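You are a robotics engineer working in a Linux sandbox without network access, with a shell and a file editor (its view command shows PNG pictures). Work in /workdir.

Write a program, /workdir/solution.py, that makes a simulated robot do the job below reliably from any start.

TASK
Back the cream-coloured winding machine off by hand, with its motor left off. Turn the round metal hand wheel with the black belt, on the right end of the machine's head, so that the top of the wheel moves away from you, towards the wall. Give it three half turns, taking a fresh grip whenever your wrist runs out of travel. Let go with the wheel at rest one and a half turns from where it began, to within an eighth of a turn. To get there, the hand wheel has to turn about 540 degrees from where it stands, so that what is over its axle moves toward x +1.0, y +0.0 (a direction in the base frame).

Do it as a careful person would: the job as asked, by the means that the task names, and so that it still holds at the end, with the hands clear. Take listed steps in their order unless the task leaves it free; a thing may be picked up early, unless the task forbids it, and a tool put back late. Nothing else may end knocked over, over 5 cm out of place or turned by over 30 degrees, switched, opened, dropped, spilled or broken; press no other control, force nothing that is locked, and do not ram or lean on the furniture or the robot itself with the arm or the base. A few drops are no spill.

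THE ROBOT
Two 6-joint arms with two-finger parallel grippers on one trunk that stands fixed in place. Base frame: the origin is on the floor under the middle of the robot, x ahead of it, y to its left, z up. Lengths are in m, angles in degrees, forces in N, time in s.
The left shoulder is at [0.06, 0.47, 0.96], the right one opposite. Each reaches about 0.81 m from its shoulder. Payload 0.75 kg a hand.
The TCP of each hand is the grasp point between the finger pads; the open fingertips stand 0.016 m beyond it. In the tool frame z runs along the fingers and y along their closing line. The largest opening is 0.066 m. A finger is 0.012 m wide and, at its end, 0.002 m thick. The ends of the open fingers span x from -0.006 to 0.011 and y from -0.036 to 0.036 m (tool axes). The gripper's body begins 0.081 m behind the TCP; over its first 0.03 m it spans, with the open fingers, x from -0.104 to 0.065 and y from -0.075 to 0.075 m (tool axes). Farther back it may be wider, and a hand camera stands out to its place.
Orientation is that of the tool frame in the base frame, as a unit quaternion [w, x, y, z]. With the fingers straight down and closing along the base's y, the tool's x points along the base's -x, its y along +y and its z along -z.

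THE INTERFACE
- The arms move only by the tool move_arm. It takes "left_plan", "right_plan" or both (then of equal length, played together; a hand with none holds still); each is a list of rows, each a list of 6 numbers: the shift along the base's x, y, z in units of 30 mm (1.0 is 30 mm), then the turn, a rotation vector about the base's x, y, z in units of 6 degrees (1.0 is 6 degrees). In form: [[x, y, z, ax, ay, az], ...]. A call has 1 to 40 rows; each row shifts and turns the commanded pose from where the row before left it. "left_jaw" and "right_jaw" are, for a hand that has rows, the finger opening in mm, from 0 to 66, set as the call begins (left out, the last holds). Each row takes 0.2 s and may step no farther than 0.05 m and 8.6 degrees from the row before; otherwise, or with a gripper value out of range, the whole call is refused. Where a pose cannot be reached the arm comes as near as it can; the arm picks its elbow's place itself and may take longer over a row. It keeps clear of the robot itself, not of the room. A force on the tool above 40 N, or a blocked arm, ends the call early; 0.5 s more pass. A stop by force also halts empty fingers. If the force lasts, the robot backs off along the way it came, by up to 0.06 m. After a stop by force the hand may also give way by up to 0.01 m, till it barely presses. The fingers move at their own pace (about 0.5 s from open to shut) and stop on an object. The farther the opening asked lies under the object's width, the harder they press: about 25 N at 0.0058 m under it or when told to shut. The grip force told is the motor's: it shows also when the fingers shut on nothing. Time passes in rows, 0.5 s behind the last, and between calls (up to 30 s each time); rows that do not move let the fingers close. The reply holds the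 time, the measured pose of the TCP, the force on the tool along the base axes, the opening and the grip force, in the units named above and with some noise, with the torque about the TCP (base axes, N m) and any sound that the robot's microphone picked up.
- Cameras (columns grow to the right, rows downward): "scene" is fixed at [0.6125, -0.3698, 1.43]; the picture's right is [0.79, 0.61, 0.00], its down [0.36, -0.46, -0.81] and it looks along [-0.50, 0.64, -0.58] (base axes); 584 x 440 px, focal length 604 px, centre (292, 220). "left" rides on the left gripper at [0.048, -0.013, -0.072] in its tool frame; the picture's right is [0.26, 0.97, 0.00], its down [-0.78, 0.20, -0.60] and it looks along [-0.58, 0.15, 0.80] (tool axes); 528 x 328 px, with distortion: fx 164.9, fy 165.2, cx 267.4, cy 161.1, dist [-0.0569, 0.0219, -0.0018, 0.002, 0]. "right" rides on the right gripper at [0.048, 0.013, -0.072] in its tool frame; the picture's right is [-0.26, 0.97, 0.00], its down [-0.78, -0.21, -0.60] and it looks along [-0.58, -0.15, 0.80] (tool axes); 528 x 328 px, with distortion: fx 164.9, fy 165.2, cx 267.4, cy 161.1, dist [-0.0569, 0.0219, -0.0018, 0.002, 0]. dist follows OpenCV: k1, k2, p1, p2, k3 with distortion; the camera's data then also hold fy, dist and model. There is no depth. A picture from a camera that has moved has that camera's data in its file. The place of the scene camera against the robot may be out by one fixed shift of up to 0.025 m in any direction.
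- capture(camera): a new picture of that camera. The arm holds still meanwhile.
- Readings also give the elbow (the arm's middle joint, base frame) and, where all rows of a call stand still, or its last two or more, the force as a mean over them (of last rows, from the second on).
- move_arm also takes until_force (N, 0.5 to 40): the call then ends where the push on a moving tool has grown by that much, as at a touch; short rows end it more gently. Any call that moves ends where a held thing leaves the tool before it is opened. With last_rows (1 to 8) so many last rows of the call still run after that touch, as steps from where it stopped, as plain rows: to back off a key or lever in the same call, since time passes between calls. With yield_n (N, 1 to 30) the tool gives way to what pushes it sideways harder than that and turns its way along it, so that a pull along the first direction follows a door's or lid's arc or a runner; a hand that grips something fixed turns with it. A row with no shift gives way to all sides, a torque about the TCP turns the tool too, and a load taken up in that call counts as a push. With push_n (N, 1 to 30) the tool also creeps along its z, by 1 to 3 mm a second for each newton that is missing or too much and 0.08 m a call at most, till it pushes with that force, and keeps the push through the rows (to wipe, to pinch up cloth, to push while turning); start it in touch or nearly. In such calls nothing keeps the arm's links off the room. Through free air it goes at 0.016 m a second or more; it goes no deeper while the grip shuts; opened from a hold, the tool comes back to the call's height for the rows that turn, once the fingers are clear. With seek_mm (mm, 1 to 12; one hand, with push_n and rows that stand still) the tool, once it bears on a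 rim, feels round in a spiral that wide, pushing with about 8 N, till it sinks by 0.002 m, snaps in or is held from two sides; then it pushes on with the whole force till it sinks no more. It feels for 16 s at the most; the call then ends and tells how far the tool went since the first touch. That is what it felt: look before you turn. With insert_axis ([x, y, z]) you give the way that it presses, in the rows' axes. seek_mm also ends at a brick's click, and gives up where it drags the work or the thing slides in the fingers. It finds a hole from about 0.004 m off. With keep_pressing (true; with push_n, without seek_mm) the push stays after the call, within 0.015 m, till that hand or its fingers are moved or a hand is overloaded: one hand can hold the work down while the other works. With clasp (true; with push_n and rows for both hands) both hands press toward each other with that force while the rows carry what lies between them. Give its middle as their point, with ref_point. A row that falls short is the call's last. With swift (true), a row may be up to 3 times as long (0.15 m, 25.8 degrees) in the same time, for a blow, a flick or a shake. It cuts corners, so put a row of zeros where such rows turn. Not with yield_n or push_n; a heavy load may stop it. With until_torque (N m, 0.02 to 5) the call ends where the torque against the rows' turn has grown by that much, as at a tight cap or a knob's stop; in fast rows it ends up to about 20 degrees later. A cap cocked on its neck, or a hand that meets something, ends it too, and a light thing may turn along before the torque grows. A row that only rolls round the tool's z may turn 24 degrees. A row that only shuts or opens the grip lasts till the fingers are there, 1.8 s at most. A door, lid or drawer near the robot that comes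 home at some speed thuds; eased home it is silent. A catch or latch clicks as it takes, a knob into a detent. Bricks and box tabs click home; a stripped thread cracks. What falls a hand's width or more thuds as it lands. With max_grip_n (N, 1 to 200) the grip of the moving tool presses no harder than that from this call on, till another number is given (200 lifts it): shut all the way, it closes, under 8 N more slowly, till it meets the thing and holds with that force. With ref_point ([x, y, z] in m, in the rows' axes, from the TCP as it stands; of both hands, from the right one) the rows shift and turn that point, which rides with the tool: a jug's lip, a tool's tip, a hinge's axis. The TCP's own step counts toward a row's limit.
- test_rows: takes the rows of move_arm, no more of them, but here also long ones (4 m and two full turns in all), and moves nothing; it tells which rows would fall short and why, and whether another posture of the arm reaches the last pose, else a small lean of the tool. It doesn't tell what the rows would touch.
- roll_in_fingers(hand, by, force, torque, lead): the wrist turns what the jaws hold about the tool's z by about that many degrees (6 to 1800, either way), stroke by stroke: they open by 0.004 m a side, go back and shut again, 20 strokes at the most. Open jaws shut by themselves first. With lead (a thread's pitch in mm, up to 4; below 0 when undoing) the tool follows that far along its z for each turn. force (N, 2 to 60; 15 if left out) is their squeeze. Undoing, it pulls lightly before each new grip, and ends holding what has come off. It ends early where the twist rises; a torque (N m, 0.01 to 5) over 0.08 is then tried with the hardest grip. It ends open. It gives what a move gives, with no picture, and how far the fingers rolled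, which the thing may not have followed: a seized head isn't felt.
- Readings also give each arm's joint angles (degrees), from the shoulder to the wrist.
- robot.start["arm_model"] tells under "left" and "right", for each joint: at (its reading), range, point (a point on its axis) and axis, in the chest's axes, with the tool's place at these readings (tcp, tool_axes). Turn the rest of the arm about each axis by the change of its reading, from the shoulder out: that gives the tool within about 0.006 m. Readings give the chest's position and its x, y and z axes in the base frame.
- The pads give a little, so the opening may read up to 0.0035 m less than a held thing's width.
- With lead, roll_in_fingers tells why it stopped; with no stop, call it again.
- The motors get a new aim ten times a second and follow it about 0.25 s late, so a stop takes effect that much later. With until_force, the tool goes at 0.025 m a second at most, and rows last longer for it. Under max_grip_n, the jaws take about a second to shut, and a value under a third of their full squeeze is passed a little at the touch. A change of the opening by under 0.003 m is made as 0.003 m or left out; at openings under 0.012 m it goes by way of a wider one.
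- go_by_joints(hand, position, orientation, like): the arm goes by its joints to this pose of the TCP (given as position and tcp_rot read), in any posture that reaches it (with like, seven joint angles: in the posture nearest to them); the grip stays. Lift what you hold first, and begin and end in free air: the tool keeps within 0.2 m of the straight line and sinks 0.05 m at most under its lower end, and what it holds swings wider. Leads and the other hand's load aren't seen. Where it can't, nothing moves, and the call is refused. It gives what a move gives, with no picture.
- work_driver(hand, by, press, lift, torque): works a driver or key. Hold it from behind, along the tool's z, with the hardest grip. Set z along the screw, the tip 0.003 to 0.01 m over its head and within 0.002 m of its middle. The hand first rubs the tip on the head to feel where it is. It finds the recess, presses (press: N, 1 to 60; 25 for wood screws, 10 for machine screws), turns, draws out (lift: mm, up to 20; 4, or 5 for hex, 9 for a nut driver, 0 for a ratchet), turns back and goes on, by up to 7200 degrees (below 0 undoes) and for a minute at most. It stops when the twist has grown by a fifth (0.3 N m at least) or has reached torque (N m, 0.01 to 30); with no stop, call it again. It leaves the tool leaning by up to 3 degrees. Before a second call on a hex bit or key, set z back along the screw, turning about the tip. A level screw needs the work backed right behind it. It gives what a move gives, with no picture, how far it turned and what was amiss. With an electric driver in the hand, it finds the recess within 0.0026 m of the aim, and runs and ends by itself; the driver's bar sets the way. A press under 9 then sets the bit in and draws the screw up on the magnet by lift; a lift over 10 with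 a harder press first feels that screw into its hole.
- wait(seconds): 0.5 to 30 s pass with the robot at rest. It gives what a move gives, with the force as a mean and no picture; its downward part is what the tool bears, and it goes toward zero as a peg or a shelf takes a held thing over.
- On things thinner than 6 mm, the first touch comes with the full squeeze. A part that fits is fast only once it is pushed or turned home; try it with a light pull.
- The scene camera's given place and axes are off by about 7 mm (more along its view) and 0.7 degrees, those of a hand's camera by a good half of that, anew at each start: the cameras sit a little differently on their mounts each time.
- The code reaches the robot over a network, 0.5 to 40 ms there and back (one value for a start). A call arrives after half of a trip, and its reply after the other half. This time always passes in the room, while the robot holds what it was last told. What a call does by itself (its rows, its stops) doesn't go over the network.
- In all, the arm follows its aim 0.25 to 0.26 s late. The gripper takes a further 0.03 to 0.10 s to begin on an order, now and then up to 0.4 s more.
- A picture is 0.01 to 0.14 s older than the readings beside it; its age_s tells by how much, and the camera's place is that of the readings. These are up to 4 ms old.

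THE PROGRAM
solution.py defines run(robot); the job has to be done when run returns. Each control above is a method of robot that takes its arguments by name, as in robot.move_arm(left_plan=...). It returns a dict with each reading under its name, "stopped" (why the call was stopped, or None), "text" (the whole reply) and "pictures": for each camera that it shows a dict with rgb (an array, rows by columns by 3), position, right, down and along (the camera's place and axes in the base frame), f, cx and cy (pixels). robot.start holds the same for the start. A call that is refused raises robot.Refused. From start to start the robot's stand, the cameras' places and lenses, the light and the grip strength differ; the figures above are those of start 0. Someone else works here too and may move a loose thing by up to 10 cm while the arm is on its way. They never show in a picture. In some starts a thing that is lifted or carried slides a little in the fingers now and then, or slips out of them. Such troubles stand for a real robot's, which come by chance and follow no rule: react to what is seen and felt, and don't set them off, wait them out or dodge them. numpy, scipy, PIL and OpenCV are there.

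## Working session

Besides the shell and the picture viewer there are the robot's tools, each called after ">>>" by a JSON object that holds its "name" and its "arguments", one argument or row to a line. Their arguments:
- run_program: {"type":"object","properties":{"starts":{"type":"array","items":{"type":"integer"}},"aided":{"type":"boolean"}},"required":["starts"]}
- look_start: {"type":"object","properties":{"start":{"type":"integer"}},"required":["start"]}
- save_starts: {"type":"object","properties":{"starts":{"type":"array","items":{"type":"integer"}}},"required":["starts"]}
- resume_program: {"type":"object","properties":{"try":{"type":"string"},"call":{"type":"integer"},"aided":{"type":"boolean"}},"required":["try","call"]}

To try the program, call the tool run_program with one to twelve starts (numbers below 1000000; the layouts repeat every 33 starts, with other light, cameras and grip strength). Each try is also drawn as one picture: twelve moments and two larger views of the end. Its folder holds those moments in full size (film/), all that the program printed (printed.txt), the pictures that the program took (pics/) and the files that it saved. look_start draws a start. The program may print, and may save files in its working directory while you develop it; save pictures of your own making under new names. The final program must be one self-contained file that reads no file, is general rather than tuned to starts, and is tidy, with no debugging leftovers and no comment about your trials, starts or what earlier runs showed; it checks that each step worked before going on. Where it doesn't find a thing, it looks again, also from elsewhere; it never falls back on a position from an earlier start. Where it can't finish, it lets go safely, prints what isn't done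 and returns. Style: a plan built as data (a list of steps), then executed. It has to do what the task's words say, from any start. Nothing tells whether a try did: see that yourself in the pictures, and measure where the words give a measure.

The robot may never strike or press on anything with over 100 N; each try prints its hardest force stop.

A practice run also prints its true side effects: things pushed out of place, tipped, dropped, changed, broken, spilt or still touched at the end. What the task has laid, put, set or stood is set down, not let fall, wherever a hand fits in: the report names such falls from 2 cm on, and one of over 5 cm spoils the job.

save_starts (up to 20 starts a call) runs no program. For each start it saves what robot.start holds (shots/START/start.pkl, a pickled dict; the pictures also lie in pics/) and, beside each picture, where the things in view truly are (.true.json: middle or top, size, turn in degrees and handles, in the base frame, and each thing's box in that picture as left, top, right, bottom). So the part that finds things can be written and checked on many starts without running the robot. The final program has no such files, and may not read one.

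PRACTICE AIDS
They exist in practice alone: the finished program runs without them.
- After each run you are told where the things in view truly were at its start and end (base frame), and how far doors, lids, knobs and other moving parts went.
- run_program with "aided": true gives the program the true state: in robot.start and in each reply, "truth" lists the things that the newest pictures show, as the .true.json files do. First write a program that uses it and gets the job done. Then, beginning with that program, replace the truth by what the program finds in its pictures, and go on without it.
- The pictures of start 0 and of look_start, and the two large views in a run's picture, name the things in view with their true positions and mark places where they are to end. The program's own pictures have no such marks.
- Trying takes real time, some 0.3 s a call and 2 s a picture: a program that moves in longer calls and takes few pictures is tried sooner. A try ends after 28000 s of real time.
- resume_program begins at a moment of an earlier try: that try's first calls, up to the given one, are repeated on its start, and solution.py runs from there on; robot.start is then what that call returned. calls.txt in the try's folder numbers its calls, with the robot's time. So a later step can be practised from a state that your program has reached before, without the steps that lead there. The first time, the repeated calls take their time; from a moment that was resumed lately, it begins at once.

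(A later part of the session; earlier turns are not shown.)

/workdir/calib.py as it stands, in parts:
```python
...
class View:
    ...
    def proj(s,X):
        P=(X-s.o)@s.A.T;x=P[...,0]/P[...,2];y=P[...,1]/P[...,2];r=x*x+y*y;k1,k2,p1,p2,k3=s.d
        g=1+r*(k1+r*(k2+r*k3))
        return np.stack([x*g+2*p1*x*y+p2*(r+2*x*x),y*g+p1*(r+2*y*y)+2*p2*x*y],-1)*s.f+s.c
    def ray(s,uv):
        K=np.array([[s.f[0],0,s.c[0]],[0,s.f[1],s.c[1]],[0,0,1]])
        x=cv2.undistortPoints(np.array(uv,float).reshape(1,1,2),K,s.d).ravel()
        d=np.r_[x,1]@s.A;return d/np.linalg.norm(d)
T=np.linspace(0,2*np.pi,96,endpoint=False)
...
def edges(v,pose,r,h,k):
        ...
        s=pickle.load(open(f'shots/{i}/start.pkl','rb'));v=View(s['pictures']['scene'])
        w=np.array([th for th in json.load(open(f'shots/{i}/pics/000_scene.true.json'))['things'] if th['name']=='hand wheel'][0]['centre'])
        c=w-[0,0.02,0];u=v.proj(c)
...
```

View /workdir/pics/a.png

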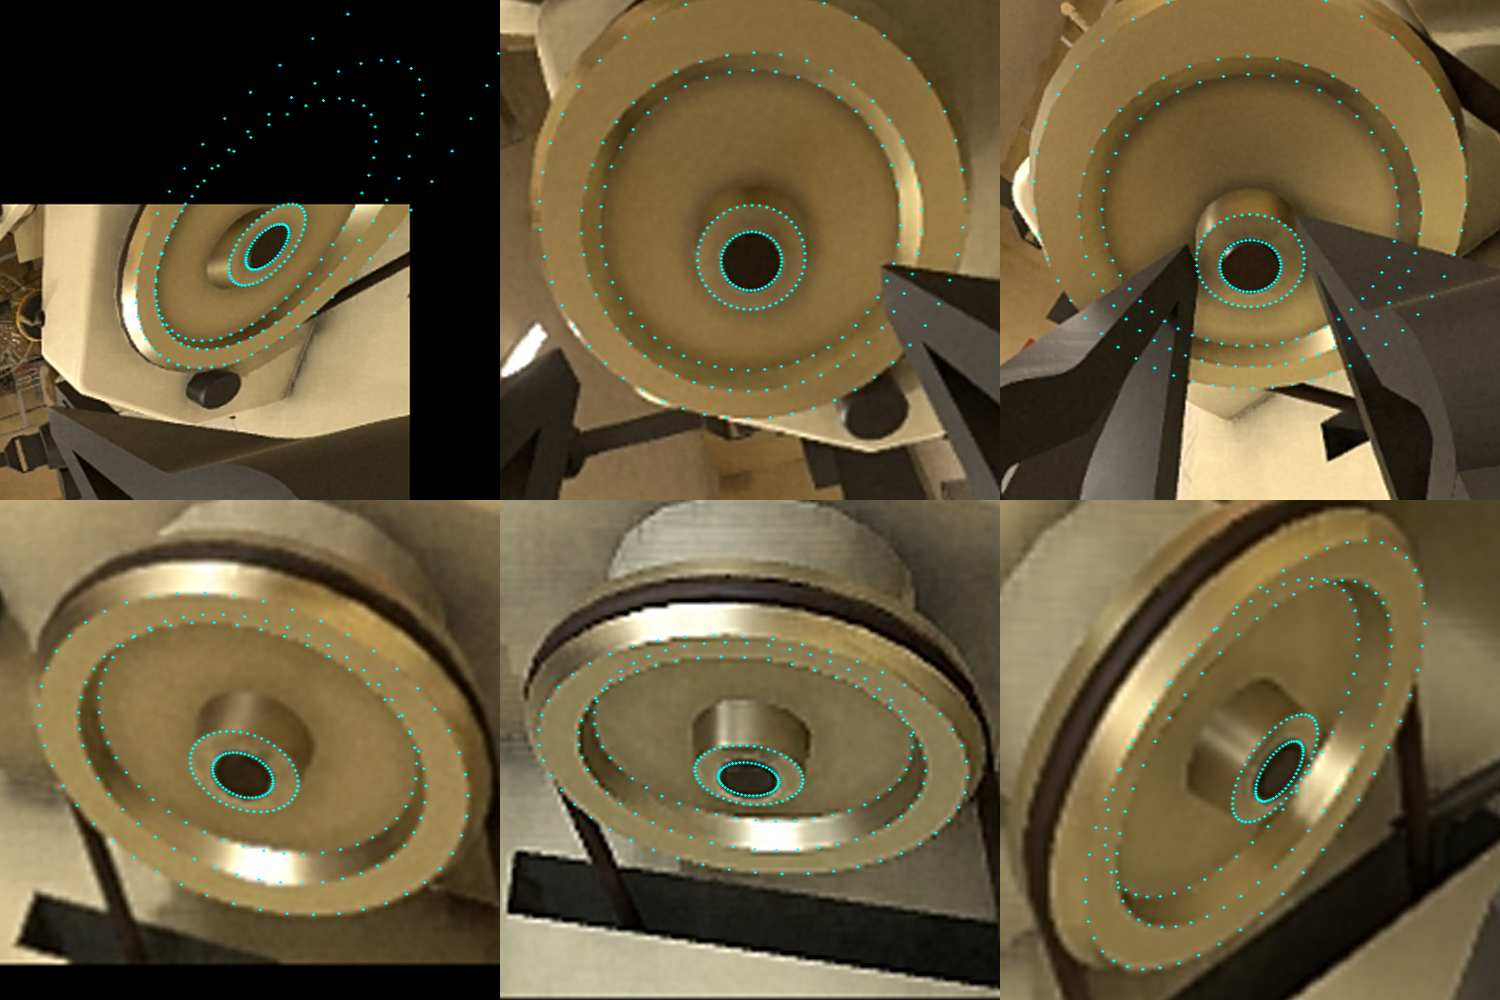

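```bash
cd /workdir; cat > fing.py <<'E'
from calib import *
L=pickle.load(open('runs/005_start14/log.pkl','rb'))
last=None;S=[]
for t,r in L:
    if 't' in r: last=r
    elif 'right' in r['pictures']: S.append((last,r['pictures']['right']))
def toolview(r,p,h='right'):
    q=r[h+'_tcp_rot'];T=Rot.from_quat([*q[1:],q[0]]).as_matrix()
    p=dict(p);p['position']=T.T@(p['position']-r[h+'_position'])
    for k in('right','down','along'):p[k]=T.T@p[k]
    return View(p)
if __name__=='__main__':
    v=toolview(*S[1]);print(v.o,S[1][0]['right_width'])
    px=lambda X,Y:np.array([200+(X+.5)/5.5-.5,100+(Y+.5)/5.5-.5])
    Lf=[px(0,338),px(121,234),px(156,303),px(128,493)];Rf=[px(768,158),px(568,118),px(580,205),px(705,493)]
    w=0.0501
    mir=np.array([1,-1,1])
    def res(x):
        o=v.o.copy();v.o=o+x[:3]
        A=np.array([0.006,w/2+x[3],0.016]);B=np.array([-0.006,w/2+x[4],0.016])
        r=np.r_[v.proj(A)-Rf[1],v.proj(B)-Rf[2],v.proj(A*mir)-Lf[1],v.proj(B*mir)-Lf[2],x[3:]*300]
        v.o=o;return r
    r=least_squares(res,np.zeros(5),x_scale=0.001);print(r.x,r.fun)
    v.o=v.o+r.x[:3]
    for a,b in((1,0),(2,3)):
        n1=np.cross(v.ray(Rf[a]),v.ray(Rf[b]));n2=np.cross(v.ray(Lf[a]),v.ray(Lf[b]))*mir
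        d=np.cross(n1,n2);print(d/abs(d[2]))
    # roll axis from the wheel fits of run 4
    L4=pickle.load(open('runs/004_start14/log.pkl','rb'));S4=[]
    for t,r in L4:
        if 't' in r: last=r
        elif 'right' in r['pictures']: S4.append((last,r['pictures']['right']))
    W=np.array([[0.4398,-0.0037,0.8348],[0.4385,-0.0041,0.833],[0.4425,-0.0039,0.8352],[0.4445,-0.0039,0.834]])
    A=[];b=[]
    for (r,p),c in zip(S4[2:],W):
        q=r['right_tcp_rot'];T=Rot.from_quat([*q[1:],q[0]]).as_matrix()
        A.append(np.c_[np.eye(3),-T[:,:2]]);b.append(c)
    x=np.linalg.lstsq(np.vstack(A),np.hstack(b),rcond=None);print('roll calibration',x[0],np.vstack(A)@x[0]-np.hstack(b))
E
python3 fing.py
```

```text
[ 0.0487  0.0133 -0.0722] 0.0501
[ 0.0035  0.0038 -0.0106  0.003   0.0029] [-0.0697  0.2122  0.0938  0.6472 -0.2222 -1.1329  0.2075  0.2586  0.8851  0.88  ]
[ 3.1269 -7.2485  1.    ]
[ 0.4261 -0.1233  1.    ]
roll calibration [ 0.4417 -0.0039  0.8321  0.0018  0.0028] [ 0.0001 -0.0002  0.0001 -0.      0.0002 -0.0001 -0.0001  0.      0.0001 -0.      0.     -0.0001]
```

```bash
cd /workdir; cat > fing2.py <<'E'
from fing import *
ims=[]
for i in range(0,8):
    s=pickle.load(open(f'shots/{i}/start.pkl','rb'))
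    im=s['pictures']['right']['rgb'][:,:,::-1]
    im=(255*(im/255.)**0.6).astype(np.uint8)
    ims.append(cv2.resize(im[95:190,170:370],None,fx=4,fy=4,interpolation=cv2.INTER_CUBIC))
cv2.imwrite('pics/a.png',np.vstack([np.hstack(ims[k*2:k*2+2]) for k in range(3)]))
E
python3 fing2.py
```

```text
(no output)
```

View /workdir/pics/a.png

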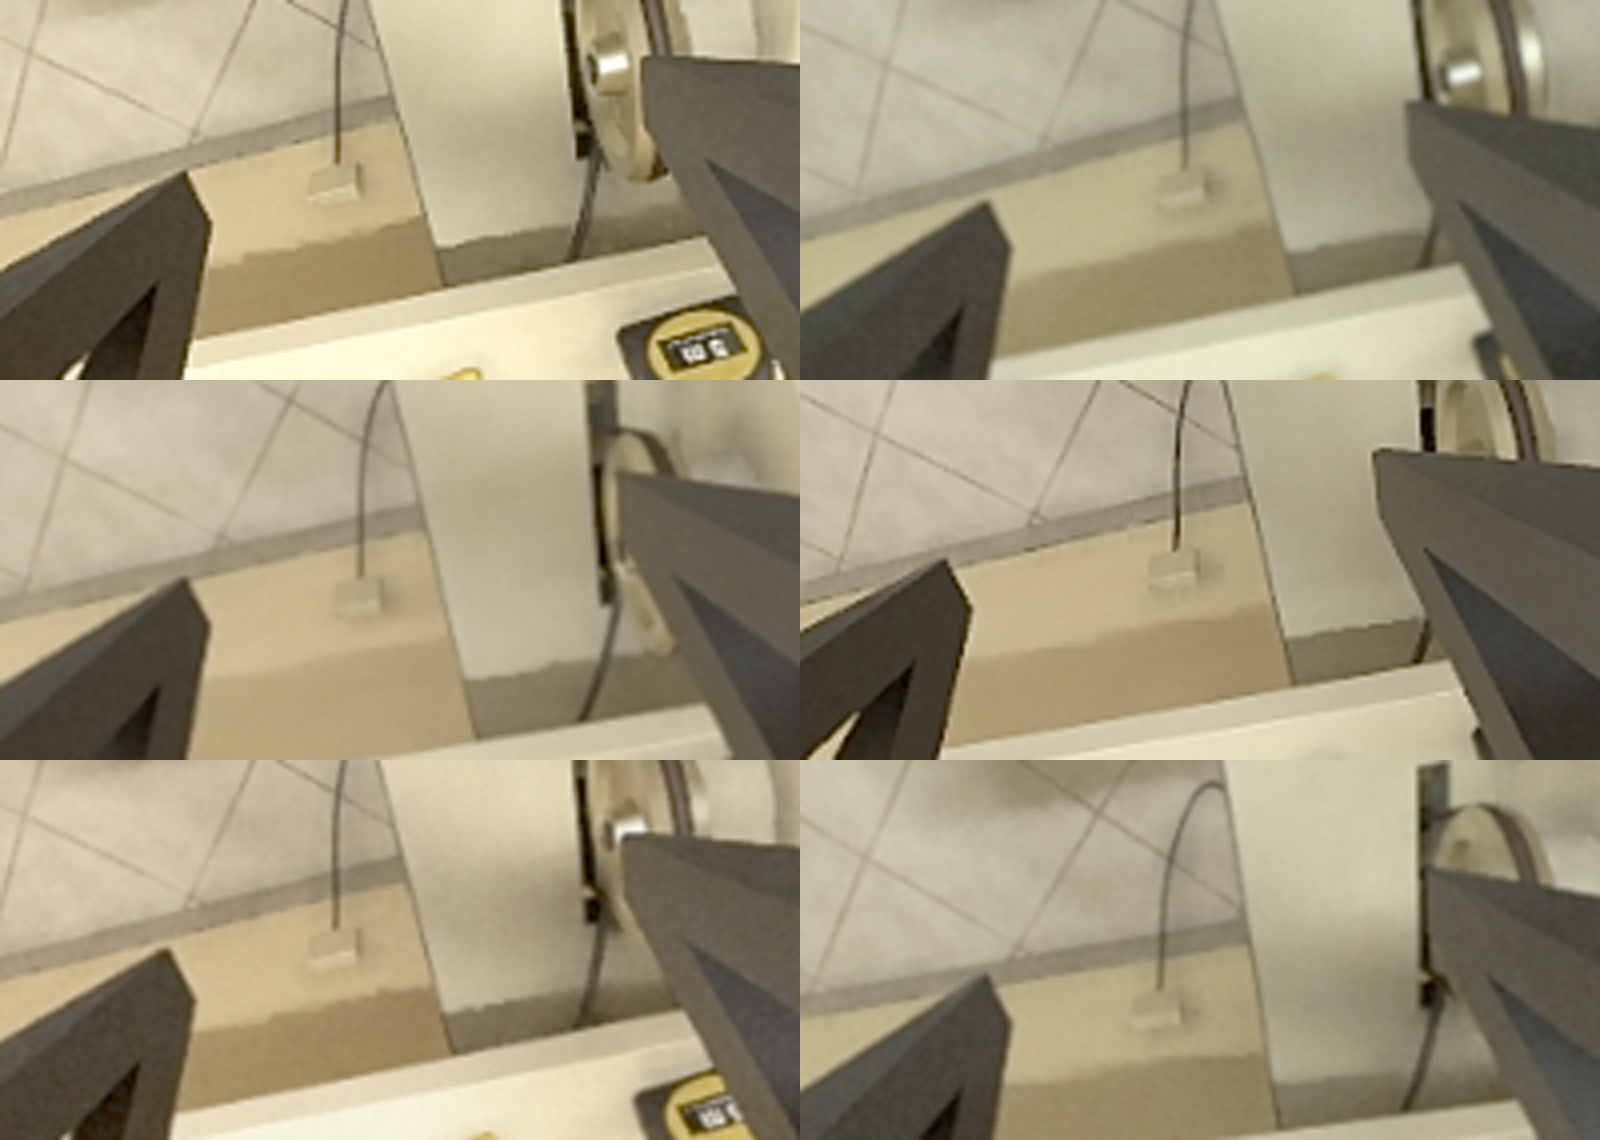

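```bash
cd /workdir; cat > fing3.py <<'E'
from fing import *
px=lambda X,Y:np.array([170+(X+.5)/4-.5,95+(Y+.5)/4-.5])
TL=np.array([px(50,248),px(187,171),px(212,221),px(190,360)]);TR=np.array([px(790,64),px(643,57),px(645,115),px(720,258)])
def fit2d(G,P,sgn,rng=18):
    def samples(P):
        p=[];n=[];sid=[]
        for k in range(3):
            d=P[k+1]-P[k];m=int(np.linalg.norm(d));t=np.linspace(.15,.85 if k==1 else .95,[20,10,20][k]) if k else np.linspace(.05,.9,20)
            p.append(P[k]+t[:,None]*d);n.append(np.tile(sgn*np.array([d[1],-d[0]])/np.linalg.norm(d),(len(t),1)));sid+=[k]*len(t)
        return np.vstack(p),np.vstack(n),np.array(sid)
    S=lambda Q:map_coordinates(G,[Q[...,1],Q[...,0]],order=1,mode='nearest')
    p,n,sid=samples(P)
    sh=np.stack(np.meshgrid(np.arange(-rng,rng+1),np.arange(-rng,rng+1)),-1).reshape(-1,1,2)
    sc=np.clip(S(p+sh+1.5*n)-S(p+sh-1.5*n),-.2,.5).mean(1);P=P+sh[sc.argmax()]
    for it in range(3):
        p,n,sid=samples(P);o=np.arange(-3,3.01,.1)
        g=S(p[:,None]+n[:,None]*(o[:,None]+.5))-S(p[:,None]+n[:,None]*(o[:,None]-.5))
        e=p+n*o[g.argmax(1)][:,None]
        ln=[cv2.fitLine(e[sid==k].astype(np.float32),cv2.DIST_HUBER,0.3,.01,.01).ravel().astype(float) for k in range(3)]
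        def X(a,b):
            t=np.linalg.solve(np.c_[a[:2],-b[:2]],b[2:]-a[2:]);return a[2:]+t[0]*a[:2]
        pr=lambda a,q:a[2:]+a[:2]*((q-a[2:])@a[:2])
        P=np.array([pr(ln[0],P[0]),X(ln[0],ln[1]),X(ln[1],ln[2]),pr(ln[2],P[3])])
    return P,sc.max()
D=[]
for i in range(33):
    s=pickle.load(open(f'shots/{i}/start.pkl','rb'));v=toolview(s,s['pictures']['right'])
    G=cv2.GaussianBlur(np.sqrt(v.rgb[...,0].astype(np.float32)/255)*3,(0,0),.5)
    l,a=fit2d(G,TL,1);r,b=fit2d(G,TR,-1)
    D.append((v,s['right_width'],l,r))
for j in (0,1,8,9):
    v=toolview(*S[j]);G=cv2.GaussianBlur(np.sqrt(v.rgb[...,0].astype(np.float32)/255)*3,(0,0),.5)
    l,a=fit2d(G,D[14][2]+[10,-3],1,5);r,b=fit2d(G,D[14][3]+[-15,4],-1,5);D.append((v,S[j][0]['right_width'],l,r))
idx=list(range(33))+[14]*4
mir=np.array([1,-1,1])
def res(x,show=False):
    A,B=x[:3],x[3:6];dc=np.array([x[6],x[7],-1]);dd=np.array([x[8],x[9],-1]);E=x[10:].reshape(33,6);out=[]
    for (v,w,l,r),i in zip(D,idx):
        o,M=v.o,v.A;v.o=o+E[i,:3];v.A=M@Rot.from_rotvec(E[i,3:]).as_matrix().T
        P=np.array([A+0.01*dc,A,B,B+0.01*dd])+[0,w/2,0];rr=[]
        for Q,m in((v.proj(P),r),(v.proj(P*mir),l)):
            for k in range(3):
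                d=Q[k+1]-Q[k];n=np.array([d[1],-d[0]])/np.linalg.norm(d);rr+=[(m[k]-Q[k])@n,(m[k+1]-Q[k])@n]
        if show:print(i,np.round(rr,1),E[i,:3]*1000,np.degrees(E[i,3:]))
        out+=[np.array(rr)/0.4];v.o,v.A=o,M
    return np.concatenate(out+[(E[:,:3]/0.003).ravel(),(E[:,3:]/0.005).ravel()])
x=np.r_[0.006,0.002,0.016,-0.006,0.002,0.016,0.3,0.5,-0.2,0,np.zeros(33*6)]
r=least_squares(res,x,x_scale=0.01,loss='soft_l1',max_nfev=30);res(r.x,True);print(r.x[:10]);print(r.x[10:].reshape(33,6).std(0))
E
time python3 fing3.py
```

```text
0 [-0.  -0.2  0.2 -0.  -1.1  0.2  0.1 -0.2 -0.2 -0.  -0.   0.2] [-3.4447 -4.4271  2.6244] [-0.1394  0.0202  0.1516]
1 [ 0.1 -0.2  0.3 -0.2 -1.   0.2 -0.  -0.2  0.1  0.  -0.1 -0.1] [ 4.4667  0.2876 -1.5859] [-0.0731  0.0362 -0.0003]
2 [ 0.1 -0.4  0.6 -0.6 -0.1 -0.   0.1 -0.5 -0.2  0.3 -0.  -0. ] [ 2.1629 -0.3119  0.2814] [-0.0074  0.0016  0.061 ]
3 [ 0.  -0.2  0.3 -0.2 -0.3  0.1  0.5 -0.8 -0.2  0.  -0.   0.2] [-2.6404  4.3642 -1.2506] [-0.1388  0.0399  0.0127]
4 [-0.  -0.3 -0.1  0.2 -0.1 -0.   0.  -0.2 -0.1 -0.2  0.2  0. ] [-1.2866 -0.5626  3.998 ] [-0.1209  0.0361  0.4672]
5 [ 0.2 -0.1 -0.2 -1.2  0.8  0.5 -0.  -0.1  0.1 -0.3 -0.2  0.2] [ 3.6009 -0.8691  3.3461] [-0.3139 -0.0232  0.2434]
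6 [ 0.2 -0.3 -2.6  3.2 -3.3  1.4  0.2 -0.5 -0.1  0.1 -0.2  0.1] [ 3.2746  1.9524 -0.5052] [-0.0868  0.0343  0.201 ]
7 [ 0.  -0.5  0.  -0.  -0.5  0.1  0.1 -0.3 -0.1 -0.1  0.1  0.2] [-0.0524  2.7079 -2.1246] [-0.5144 -0.0001  0.3605]
8 [-0.2  0.1  0.2 -0.3 -0.4  0.3  0.  -0.3  0.2 -0.2 -0.  -0.1] [-2.2086  1.7848 -1.5066] [-0.3051  0.1316  0.0918]
9 [-0.1  0.1  0.6 -0.6  0.2 -0.3 -0.2  0.1  0.1  0.1 -0.2 -0. ] [ 5.191   0.7727 -8.1761] [ 0.0526 -0.0525 -0.0247]
10 [-0.3  0.2  0.6 -0.9 -0.3  0.1 -0.2 -0.  -0.   0.3 -0.3 -0. ] [ 4.3573  3.4236 -5.0426] [-0.3692  0.0424  0.0952]
11 [ 0.4 -0.5  0.2 -0.2 -0.5  0.3  0.5 -0.9 -0.2  0.5 -0.5  0.2] [-5.5165  4.6823 -0.2527] [-0.0741 -0.1049 -0.2444]
12 [ 0.1 -0.3 -0.5  0.2 -1.4  4.3  0.1 -0.  -0.2 -0.   0.1  0.2] [ 3.257   1.3326 -4.2479] [-0.4204  0.0009  0.2446]
13 [ 0.1  0.1 -0.2  1.3 -0.4  0.3  0.  -0.1  0.1  0.4 -0.5 -0.2] [-6.0141  2.2317  3.7224] [ 0.0693  0.0208 -0.6273]
14 [ 2.4 -0.2  2.3 -4.1 -1.5 -0.4 -0.6 -0.9 -0.9 -0.9 -0.3 -0.1] [ 1.5769  1.6047 -0.5366] [-0.9202  0.0048  0.2035]
15 [-0.1  0.   0.   0.2 -0.  -0.2  0.3 -0.3  0.1 -0.2 -0.1  0.2] [-3.7897 -0.0641  4.2107] [ 0.0103  0.0715 -0.0193]
16 [ 0.1 -0.3 -0.5  0.2 -1.6  3.  -0.   0.2 -0.1 -0.2  0.1  0.3] [ 0.0733  3.9316 -0.335 ] [-1.2576 -0.0788  0.5673]
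17 [-0.  -0.2 -0.1 -0.1 -0.1  0.2 -0.2 -0.2  0.   0.1 -0.2 -0.1] [-1.0328  2.4145  0.3985] [-0.4569 -0.0405  0.3389]
18 [ 0.1 -0.2 -0.2  0.5  1.8 -2.4  0.1 -0.6 -0.   0.1 -0.6  0.1] [-5.0238 -1.7134  5.5831] [ 0.1868 -0.1091  0.037 ]
19 [-0.1 -0.   0.3 -0.3  0.6 -1.6  0.  -0.1 -0.2  0.  -0.1  0.4] [-0.4268  2.1376 -0.9459] [ 0.0238 -0.0927  0.047 ]
20 [-0.  -0.3  0.1 -0.  -0.4  0.1  0.1 -0.6 -0.1  0.1 -0.3  0.2] [-0.8205  1.1495  0.3118] [-0.2716  0.0038  0.1912]
21 [ 0.1 -0.4  0.7 -1.7  0.2 -0.2  0.1 -0.8 -0.   0.2 -0.6  0.2] [ 0.4584 -0.4487 -4.7692] [ 0.0308 -0.1048  0.0234]
22 [ 0.3 -0.  -0.6 -0.5  0.7  1.9  0.7 -1.4 -0.2  0.2 -0.1 -0. ] [-0.5322  3.3514  0.4691] [-0.0988  0.0437 -0.0181]
23 [ 0.1 -0.2  0.1 -0.1  3.2 -6.2  0.2 -0.2 -0.2  0.1 -0.2  0.3] [ 2.8486  4.863  -2.5922] [ 0.1716 -0.0909 -0.0212]
24 [-0.  -0.2  0.2 -0.2  0.3 -0.5 -0.1  0.   0.  -0.  -0.2  0.3] [ 0.0759  3.3415 -8.5671] [-0.0426 -0.1916  0.0971]
25 [ 0.1 -0.6  1.  -0.6 -0.3  0.  -0.  -0.  -0.2 -0.   0.   0.2] [1.7494 1.2422 1.6247] [-0.1878 -0.0729  0.0861]
26 [ 0.1 -0.2 -0.9  8.4  0.   0.   0.1 -0.2  0.1 -0.2 -0.1  0.2] [-2.0455 -2.7742 13.3779] [-0.0356  0.0265  0.2875]
27 [-0.  -0.2 -0.1  0.3 -0.1 -0.1  0.1 -0.2 -0.4  0.1 -0.1  0.2] [-5.7384  1.7834  3.1142] [-0.1118 -0.0399  0.2018]
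28 [-0.1  0.   0.1 -0.3 -0.1  0.1  0.1 -0.2 -0.  -0.1  0.   0.1] [ 1.4307 -1.0924 -3.061 ] [-0.1787  0.0735  0.1815]
29 [ 0.1 -0.1 -0.5  0.5 -2.7  1.1  0.4 -0.6  0.   0.1 -0.2  0.1] [ 4.9912  1.5415 -0.7189] [-0.068   0.1247  0.0059]
30 [ 0.2 -1.  -0.7  1.  -1.   0.6 -0.1 -0.1 -0.   0.  -0.4  0.1] [ 1.2927 -2.2491  5.9607] [-0.2278 -0.0593  0.4124]
31 [ 0.1  0.1 -0.8 -0.4  3.9  2.7  0.  -0.6 -0.2  0.3 -0.2 -0.1] [-5.0554 -0.6293  1.0146] [-0.1448  0.0246  0.5548]
32 [ 0.2 -0.7 -0.1  0.  -2.3  1.4 -0.2  0.1 -0.1  0.1 -0.   0.1] [ 0.4834 -0.6879  0.5253] [-0.2887 -0.151   0.2137]
14 [-0.  -0.9  0.2  0.  -0.1  0.2 -3.2 -2.1  1.2 -0.2  0.3 -0.1] [ 1.5769  1.6047 -0.5366] [-0.9202  0.0048  0.2035]
14 [-0.6 -1.5  0.4  0.1  0.1  0.8  1.  -3.5  0.4  0.6  0.2  0.4] [ 1.5769  1.6047 -0.5366] [-0.9202  0.0048  0.2035]
14 [ 1.  -0.3 -1.  -1.7 -1.7 -1.6  0.6  0.7 -1.1 -0.9 -0.6 -1.5] [ 1.5769  1.6047 -0.5366] [-0.9202  0.0048  0.2035]
14 [ 0.1 -1.1  0.8 -0.1  0.1  0.6  0.9 -3.2  0.1  0.4  0.4 -0.1] [ 1.5769  1.6047 -0.5366] [-0.9202  0.0048  0.2035]
[ 0.0074  0.0008  0.019  -0.0033  0.001   0.0194  0.1941  0.4548 -0.2894  0.0578]
[0.0032 0.0022 0.0041 0.005  0.0013 0.0039]
real	0m16.782s
user	0m19.372s
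sys	0m0.116s
```

```bash
cd /workdir; cat > vision.py <<'E'
from collections import namedtuple

import cv2
import numpy as np
from scipy.ndimage import map_coordinates
from scipy.optimize import least_squares
from scipy.spatial.transform import Rotation

AXLE = np.array([0.0, 1.0, 0.0])
RINGS = np.array([[0.009, 0.0], [0.016, 0.0014], [0.048, 0.0153], [0.052, 0.0075], [0.0642, 0.0063]])
Wheel = namedtuple("Wheel", "point axle support")


def unit(v):
    return v / np.linalg.norm(v, axis=-1, keepdims=True)


class View:
    """A picture with its camera, and the edges in it."""

    def __init__(self, picture):
        u, _, vt = np.linalg.svd([picture["right"], picture["down"], picture["along"]])
        self.axes = u @ vt
        self.origin = np.array(picture["position"], float)
        self.focal = np.array([picture["f"], picture.get("fy", picture["f"])], float)
        self.centre = np.array([picture["cx"], picture["cy"]], float)
        self.dist = np.array(picture.get("dist", np.zeros(5)), float)
        self.image = cv2.GaussianBlur(np.log(picture["rgb"].astype(np.float32) + 20), (0, 0), 0.8)
        gx, gy = (cv2.Sobel(self.image, cv2.CV_32F, *d) / 8 for d in ((1, 0), (0, 1)))
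        size = np.sqrt((gx * gx + gy * gy).sum(2)) + 1e-6
        crest = np.clip((size - cv2.GaussianBlur(size, (0, 0), 2.5)) / 0.015, 0, 1) / size ** 2
        self.edges = cv2.GaussianBlur(np.dstack([(gx * gx - gy * gy).sum(2) * crest, 2 * (gx * gy).sum(2) * crest]), (0, 0), 0.8)

    def project(self, points):
        p = (points - self.origin) @ self.axes.T
        x, y = p[..., 0] / p[..., 2], p[..., 1] / p[..., 2]
        k1, k2, p1, p2, k3 = self.dist
        r = x * x + y * y
        gain = 1 + r * (k1 + r * (k2 + r * k3))
        bent = [x * gain + 2 * p1 * x * y + p2 * (r + 2 * x * x), y * gain + p1 * (r + 2 * y * y) + 2 * p2 * x * y]
        return np.stack(bent, -1) * self.focal + self.centre

    def ray(self, pixel):
        flat = ((pixel - self.centre) / self.focal).reshape(1, 1, 2)
        return unit(np.append(cv2.undistortPoints(flat, np.eye(3), self.dist), 1) @ self.axes)

    def shows(self, pixels):
        return ((pixels > 2) & (pixels < np.array(self.image.shape[1::-1]) - 3)).all(-1)


def sample(image, pixels):
    """All channels of an image at the pixels, interpolated."""
    where = [pixels[..., 1], pixels[..., 0]]
    return np.stack([map_coordinates(image[..., c], where, order=1, mode="nearest") for c in range(image.shape[2])], -1)


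def ring_points(point, axle, count):
    """Points on the wheel's rings; point and axle may hold many guesses. Shape (..., ring, count, 3)."""
    side = unit(np.cross(axle, [0, 0, 1.0]))
    frame = np.stack([side, np.cross(side, axle), axle], -2)
    angle = np.linspace(0, 2 * np.pi, count, endpoint=False)
    radius, depth = RINGS[:, :1], RINGS[:, 1:]
    local = np.stack([radius * np.cos(angle), radius * np.sin(angle), depth + 0 * angle], -1)
    return point[..., None, None, :] + local @ frame[..., None, :, :]


def ring_normals(pixels):
    tangent = unit(np.roll(pixels, -1, -2) - np.roll(pixels, 1, -2))
    return tangent[..., ::-1] * [1, -1]


def ring_score(view, point, axle):
    """How well the picture's edges run along the rings, for each guess."""
    pixels = view.project(ring_points(point, axle, 40))
    nx, ny = np.moveaxis(ring_normals(pixels), -1, 0)
    edge = sample(view.edges, pixels)
    return ((edge[..., 0] * (nx * nx - ny * ny) + edge[..., 1] * 2 * nx * ny) * view.shows(pixels)).mean((-1, -2))


def dark_spots(view):
    """Middle and area of every dark, oval patch: any of them may be the shaft's end."""
    grey = view.image.mean(2)
    spots = {}
    for level in np.arange(grey.min() + 0.1, grey.max(), 0.08):
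        outlines, nesting = cv2.findContours((grey < level).astype(np.uint8), cv2.RETR_CCOMP, cv2.CHAIN_APPROX_NONE)
        for outline, links in zip(outlines, nesting[0]):
            m = cv2.moments(outline)
            if links[3] < 0 and 15 < m["m00"] < 1500:
                spread = np.sqrt(np.linalg.eigvalsh([[m["mu20"], m["mu11"]], [m["mu11"], m["mu02"]]]) / m["m00"])
                if m["m00"] > 0.97 * 4 * np.pi * spread.prod() and spread[1] < 3.5 * spread[0]:
                    middle = np.array([m["m10"], m["m01"]]) / m["m00"]
                    key = next((k for k in spots if abs(k[0] - middle[0]) + abs(k[1] - middle[1]) < 2), tuple(middle))
                    spots.setdefault(key, []).append([*middle, m["m00"] + len(outline) / 2])
    return [np.median(nested, axis=0) for nested in spots.values() if len(nested) > 1]


def fit_rings(view, point, axle):
    """Pull the rings onto the nearest edges. The support is the share of their length that finds one."""
    def tilted(x):
        return unit(axle + [x[3], 0, x[4]])

    x = np.append(point, [0, 0])
    for reach in (2.5, 2.0, 1.5, 1.5):
        pixels = view.project(ring_points(x[:3], tilted(x), 72))
        normals = ring_normals(pixels)
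        steps = np.arange(-reach - 0.75, reach + 0.8, 0.25)
        profile = sample(view.image, pixels[..., None, :] + normals[..., None, :] * steps[:, None])
        slope = np.linalg.norm(profile[..., 4:, :] - profile[..., :-4, :], axis=-1)
        peaks = slope[..., 1:-1] * (slope[..., 1:-1] > np.maximum(slope[..., 2:], slope[..., :-2]))
        shift = steps[3:-3][peaks.argmax(-1)]
        found = (peaks.max(-1) > 0.025) & view.shows(pixels)
        edge = pixels + normals * shift[..., None]

        def misfit(x):
            off = ((view.project(ring_points(x[:3], tilted(x), 72)) - edge) * normals).sum(-1)
            return np.concatenate([off[found], (x[:3] - point) / 0.05, x[3:] / 0.1])

        x = least_squares(misfit, x, loss="cauchy", f_scale=0.5, x_scale=0.01, max_nfev=10).x
    return Wheel(x[:3], tilted(x), np.sum(np.abs(misfit(x)[:-5]) < 0.6) / found.size)


def find_wheel(view, near=None, within=np.inf):
    """The best wheel in the picture: the middle of the shaft's end and the axle's direction. None if no spot fits."""
    guesses = []
    for *middle, area in dark_spots(view):
        ray = view.ray(np.array(middle))
        outline = view.project(ring_points(view.origin + 0.3 * ray, AXLE, 24)[0])
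        distance = 0.3 * np.sqrt(cv2.contourArea(outline.astype(np.float32)) / area)
        points = view.origin + distance * np.geomspace(0.75, 1.33, 40)[:, None] * ray
        if near is not None:
            points = points[np.linalg.norm(points - near, axis=1) < within]
        if ray @ AXLE > 0.2 and distance > 0.06 and len(points):
            guesses.append((ring_score(view, points, AXLE).max(), points))
    leans = np.radians(np.arange(-7.5, 7.6, 2.5))
    axles = unit(AXLE + np.array([[a, 0, b] for a in leans for b in leans]))
    wheels = []
    for _, points in sorted(guesses, key=lambda g: -g[0])[:4]:
        score = ring_score(view, points[:, None], axles[None])
        i, j = np.unravel_index(score.argmax(), score.shape)
        w=fit_rings(view, points[i], axles[j])
        wheels.append((w,score.max()))
    return sorted(wheels,key=lambda w:-w[0].support),len(guesses)
E
cat > t1.py <<'E'
from vision import *
import pickle,json,time
np.set_printoptions(precision=4, suppress=True, linewidth=200)
out={}
def rep(tag,p,w):
    t=time.time();v=View(p);ws,n=find_wheel(v)
    if not ws: print(tag,'none');return
    b=ws[0][0];out[tag]=b
    print(tag,n,((b.point-w)*1000).round(1),np.degrees(b.axle[[0,2]]).round(1),[(round(float(a.support),2),round(float(s),2)) for a,s in ws],round(time.time()-t,2))
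for i in range(33):
    s=pickle.load(open(f'shots/{i}/start.pkl','rb'))
    w=np.array([th for th in json.load(open(f'shots/{i}/pics/000_scene.true.json'))['things'] if th['name']=='hand wheel'][0]['centre'])
    rep(i,s['pictures']['scene'],w-[0,0.014,0])
for f in('004','005'):
    L=pickle.load(open(f'runs/{f}_start14/log.pkl','rb'))
    for j,(t,r) in enumerate(L[:36]):
        if 'right' in r['pictures']: rep((f,j),r['pictures']['right'],np.array([0.45,-0.004,0.835]))
pickle.dump(out,open('fits.pkl','wb'))
E
python3 t1.py
```

```text
0 2 [14.1 -9.6  4.6] [-0.3 -0.8] [(0.72, 0.46), (0.48, 0.16)] 0.25
1 5 [-10.   -2.2  11.4] [0.  0.2] [(0.84, 0.59), (0.47, 0.18), (0.4, 0.17), (0.38, 0.23)] 0.4
2 4 [-19.4  12.3   5.8] [-0.5  0.2] [(0.79, 0.48), (0.21, 0.06), (0.16, 0.08), (0.14, 0.07)] 0.41
3 5 [12.6 27.5  9.9] [-0.4  0.4] [(0.9, 0.47), (0.28, 0.11), (0.27, 0.12), (0.25, 0.07)] 0.4
4 3 [-21.1  -8.7   9.7] [-0.4  0.1] [(0.86, 0.56), (0.29, 0.14), (0.19, 0.11)] 0.31
5 5 [-3.7 -6.9  4.9] [ 0.1 -0.2] [(0.81, 0.49), (0.34, 0.1), (0.28, 0.15), (0.18, 0.06)] 0.39
6 8 [ 11.2 -22.7  -6.7] [ 0.4 -0.4] [(0.85, 0.46), (0.37, 0.15), (0.33, 0.18), (0.26, 0.11)] 0.41
7 1 [  4.4  -5.  -13.4] [-0.4 -1.4] [(0.63, 0.4)] 0.13
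8 3 [  3.4 -23.7   0.8] [ 0.1 -0.1] [(0.89, 0.48), (0.31, 0.13), (0.31, 0.04)] 0.31
9 5 [-12.7   8.5  12.7] [0.  1.2] [(0.84, 0.55), (0.32, 0.13), (0.24, 0.07), (0.23, 0.11)] 0.4
10 3 [2.7 6.9 8.2] [ 0.6 -0.1] [(0.82, 0.49), (0.33, 0.08), (0.22, 0.04)] 0.31
11 6 [ -2.7 -15.2  -1.7] [-0.  -0.7] [(0.82, 0.55), (0.41, 0.23), (0.32, 0.18), (0.18, 0.1)] 0.4
12 2 [-8.2 14.   4.9] [-0.1 -0.2] [(0.87, 0.55), (0.23, 0.1)] 0.21
13 5 [17.  17.9 -0.6] [-0.2  0.4] [(0.87, 0.48), (0.48, 0.12), (0.29, 0.12), (0.25, 0.07)] 0.4
14 5 [ 3.6 -9.2  8.4] [0.4 0.6] [(0.88, 0.48), (0.33, 0.06), (0.26, 0.18), (0.24, 0.15)] 0.39
15 5 [-4.3 -9.6 15.3] [-0.1  0.9] [(0.84, 0.52), (0.31, 0.18), (0.29, 0.12), (0.24, 0.11)] 0.4
16 2 [ -0.6 -25.1  10.5] [-0.4 -0.1] [(0.83, 0.53), (0.28, 0.11)] 0.23
17 4 [10.2 16.8 14.2] [-0.5 -0. ] [(0.82, 0.51), (0.25, 0.08), (0.2, 0.08), (0.14, 0.05)] 0.41
18 6 [16.   3.2 18.3] [0.8 0.3] [(0.78, 0.4), (0.41, 0.24), (0.3, 0.09), (0.19, 0.1)] 0.41
19 6 [ 7.  -7.3  5.2] [-0.8  0.2] [(0.81, 0.45), (0.33, 0.15), (0.27, 0.13), (0.17, 0.12)] 0.42
20 3 [ -9.5 -23.9   9.3] [-0.  -0.8] [(0.86, 0.53), (0.32, 0.11), (0.22, 0.09)] 0.31
21 4 [ 1.5 12.9 13.9] [-0.1  0.2] [(0.84, 0.56), (0.25, 0.08), (0.22, 0.09), (0.18, 0.05)] 0.41
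22 2 [19.8 -1.3  1.4] [ 0.6 -0. ] [(0.7, 0.45), (0.2, 0.1)] 0.23
23 4 [-5.5 13.9  7. ] [-0.1  0.3] [(0.85, 0.5), (0.31, 0.09), (0.27, 0.04), (0.24, 0.09)] 0.4
24 5 [-5.1 14.5 15.9] [0.5 1.2] [(0.88, 0.53), (0.4, 0.18), (0.25, 0.09), (0.25, 0.09)] 0.4
25 6 [-11.3   3.2  -3.9] [-0.2 -0.6] [(0.83, 0.45), (0.25, 0.06), (0.23, 0.08), (0.17, 0.06)] 0.41
26 6 [-4.6 -1.5 -4.3] [-0.2 -0.4] [(0.85, 0.5), (0.4, 0.12), (0.28, 0.11), (0.23, 0.05)] 0.41
27 4 [10.1 -3.2  9.9] [ 0.5 -0.3] [(0.87, 0.59), (0.38, 0.16), (0.36, 0.28), (0.18, 0.14)] 0.42
28 3 [-5.9  2.5  5.9] [-0.2  0.3] [(0.84, 0.53), (0.19, 0.09), (0.16, 0.11)] 0.33
29 5 [-20.   -8.4   7.2] [ 0.2 -0.4] [(0.83, 0.49), (0.46, 0.16), (0.33, 0.11), (0.3, 0.18)] 0.39
30 2 [ 15.1 -10.4  -3.5] [-0.2  0.2] [(0.82, 0.53), (0.22, 0.12)] 0.21
31 3 [2.3 8.  1.9] [-0.1 -0.1] [(0.85, 0.55), (0.49, 0.19), (0.26, 0.12)] 0.3
32 4 [10.8  3.8 18.4] [0.1 0.8] [(0.88, 0.55), (0.26, 0.04), (0.2, 0.12), (0.18, 0.07)] 0.39
('004', 3) 3 [ 1.4 -2.3 -1.9] [-0.9 -0.8] [(0.64, 0.47), (0.22, 0.16), (0.17, 0.02)] 0.29
('004', 6) 3 [-11.3   0.5   0.2] [-1.5  0.1] [(0.88, 0.6), (0.26, 0.09), (0.15, 0.01)] 0.29
('004', 9) 3 [-10.1   0.1  -0.2] [-1.4  0.2] [(0.78, 0.58), (0.25, 0.08), (0.13, 0.02)] 0.29
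('004', 12) 3 [-11.5  -0.1  -2. ] [-1.3 -0.1] [(0.82, 0.61), (0.35, 0.14), (0.18, 0.02)] 0.27
('004', 15) 3 [-7.5  0.   0.2] [-1.2 -0.4] [(0.86, 0.62), (0.28, 0.07), (0.19, 0.03)] 0.28
('004', 18) 3 [-5.6 -0.1 -1. ] [-1.3 -0.7] [(0.83, 0.61), (0.19, 0.02), (0.15, 0.11)] 0.3
('005', 5) 2 [-11.9   0.3  -2.8] [-1.6 -0.1] [(0.79, 0.53), (0.17, -0.0)] 0.22
('005', 8) 2 [-10.9  -0.1  -2.5] [-1.4 -0.1] [(0.72, 0.48), (0.13, -0.01)] 0.2
('005', 11) 1 [-10.6  -0.   -2.5] [-1.3 -0.1] [(0.73, 0.45)] 0.11
('005', 13) 1 [-10.4  -0.2  -0.7] [-1.5 -0.3] [(0.71, 0.42)] 0.11
('005', 15) 2 [-9.4 -0.2  0.5] [-1.5 -0.2] [(0.74, 0.38), (0.21, 0.06)] 0.19
('005', 17) 1 [-8.8  4.   1.9] [ 5.2 -4.9] [(0.42, 0.29)] 0.11
('005', 19) 2 [-6.7  3.5  2.2] [-0.2 -7.6] [(0.43, 0.32), (0.18, -0.0)] 0.21
('005', 21) 2 [-4.8 -0.1  0.1] [-1.4 -0.5] [(0.73, 0.44), (0.15, 0.01)] 0.19
('005', 23) 2 [-4.5  0.2 -0.2] [-1.5 -0.7] [(0.76, 0.46), (0.27, 0.0)] 0.2
('005', 25) 1 [-11.   -0.1  -2.5] [-1.5 -0.2] [(0.71, 0.46)] 0.11
('005', 27) 1 [-10.7  -0.   -2.4] [-1.4 -0.2] [(0.7, 0.45)] 0.1
('005', 29) 1 [-10.4  -0.   -0.8] [-1.7 -0.3] [(0.71, 0.44)] 0.11
('005', 31) 1 [-9.3  0.   0.7] [-1.4 -0.4] [(0.73, 0.39)] 0.11
('005', 33) 1 [-7.9 -0.   1.5] [-1.4 -0.5] [(0.75, 0.3)] 0.1
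('005', 35) 1 [-6.1 -0.   1.3] [-1.2 -0.4] [(0.72, 0.33)] 0.11
```

```bash
cd /workdir; cat > t2.py <<'E'
from vision import *
import pickle,json
np.set_printoptions(precision=4, suppress=True, linewidth=200)
F=pickle.load(open('fits.pkl','rb'))
def sv(i):
    s=pickle.load(open(f'shots/{i}/start.pkl','rb'));v=View(s['pictures']['scene']);v.origin=v.origin-F[i].point
    b=[th for th in json.load(open(f'shots/{i}/pics/000_scene.true.json'))['things'] if th['name']=='hand wheel'][0]['box']
    return v,np.array([(b[0]+b[2])//2-80,(b[1]+b[3])//2-80]),s
def tri(obs):
    A=np.zeros((3,3));b=np.zeros(3)
    for i,X,Y in obs:
        v,o,_=sv(i);d=v.ray(o+(np.array([X,Y])+.5)/2.5-.5);M=np.eye(3)-np.outer(d,d);A+=M;b+=M@v.origin
    return np.linalg.solve(A,b)
print(tri([(9,63,328),(16,58,282),(19,94,388),(21,63,327),(23,71,360),(26,87,341),(32,53,335),(1,65,301),(4,78,298)]))
print(tri([(9,66,360),(16,53,318),(21,72,357),(23,88,392),(26,97,371),(32,54,366)]))
L=pickle.load(open('runs/004_start14/log.pkl','rb'))
ims=[]
def lines(v,rgb):
    im=rgb[:,:,::-1].copy()
    for (x,z),c in (((0.10,0.083),(255,0,0)),((0.10,0.063),(0,0,255))):
        P=np.array([[x,y,z] for y in np.arange(-0.1,0.3,0.01)]);P=P[(P-v.origin)@v.axes[2]>0.03]
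        for p in v.project(P): cv2.circle(im,tuple(p.round().astype(int)),1,c,-1)
    return cv2.copyMakeBorder(im,0,440-im.shape[0],0,584-im.shape[1],0)
for j in (6,15,18):
    p=L[j][1]['pictures']['right'];v=View(p);w=F[('004',j)];v.origin=v.origin-w.point
    R=Rotation.align_vectors([AXLE],[w.axle])[0].as_matrix();v.origin=R@v.origin;v.axes=v.axes@R.T
    ims.append(lines(v,p['rgb']))
for i in (19,1,23):
    v,_,s=sv(i);ims.append(lines(v,s['pictures']['scene']['rgb']))
cv2.imwrite('pics/a.png',np.vstack([np.hstack(ims[:3]),np.hstack(ims[3:])]))
E
python3 t2.py
```

```text
[-0.0696  0.0305 -0.1153]
[-0.0702  0.0063 -0.1112]
```

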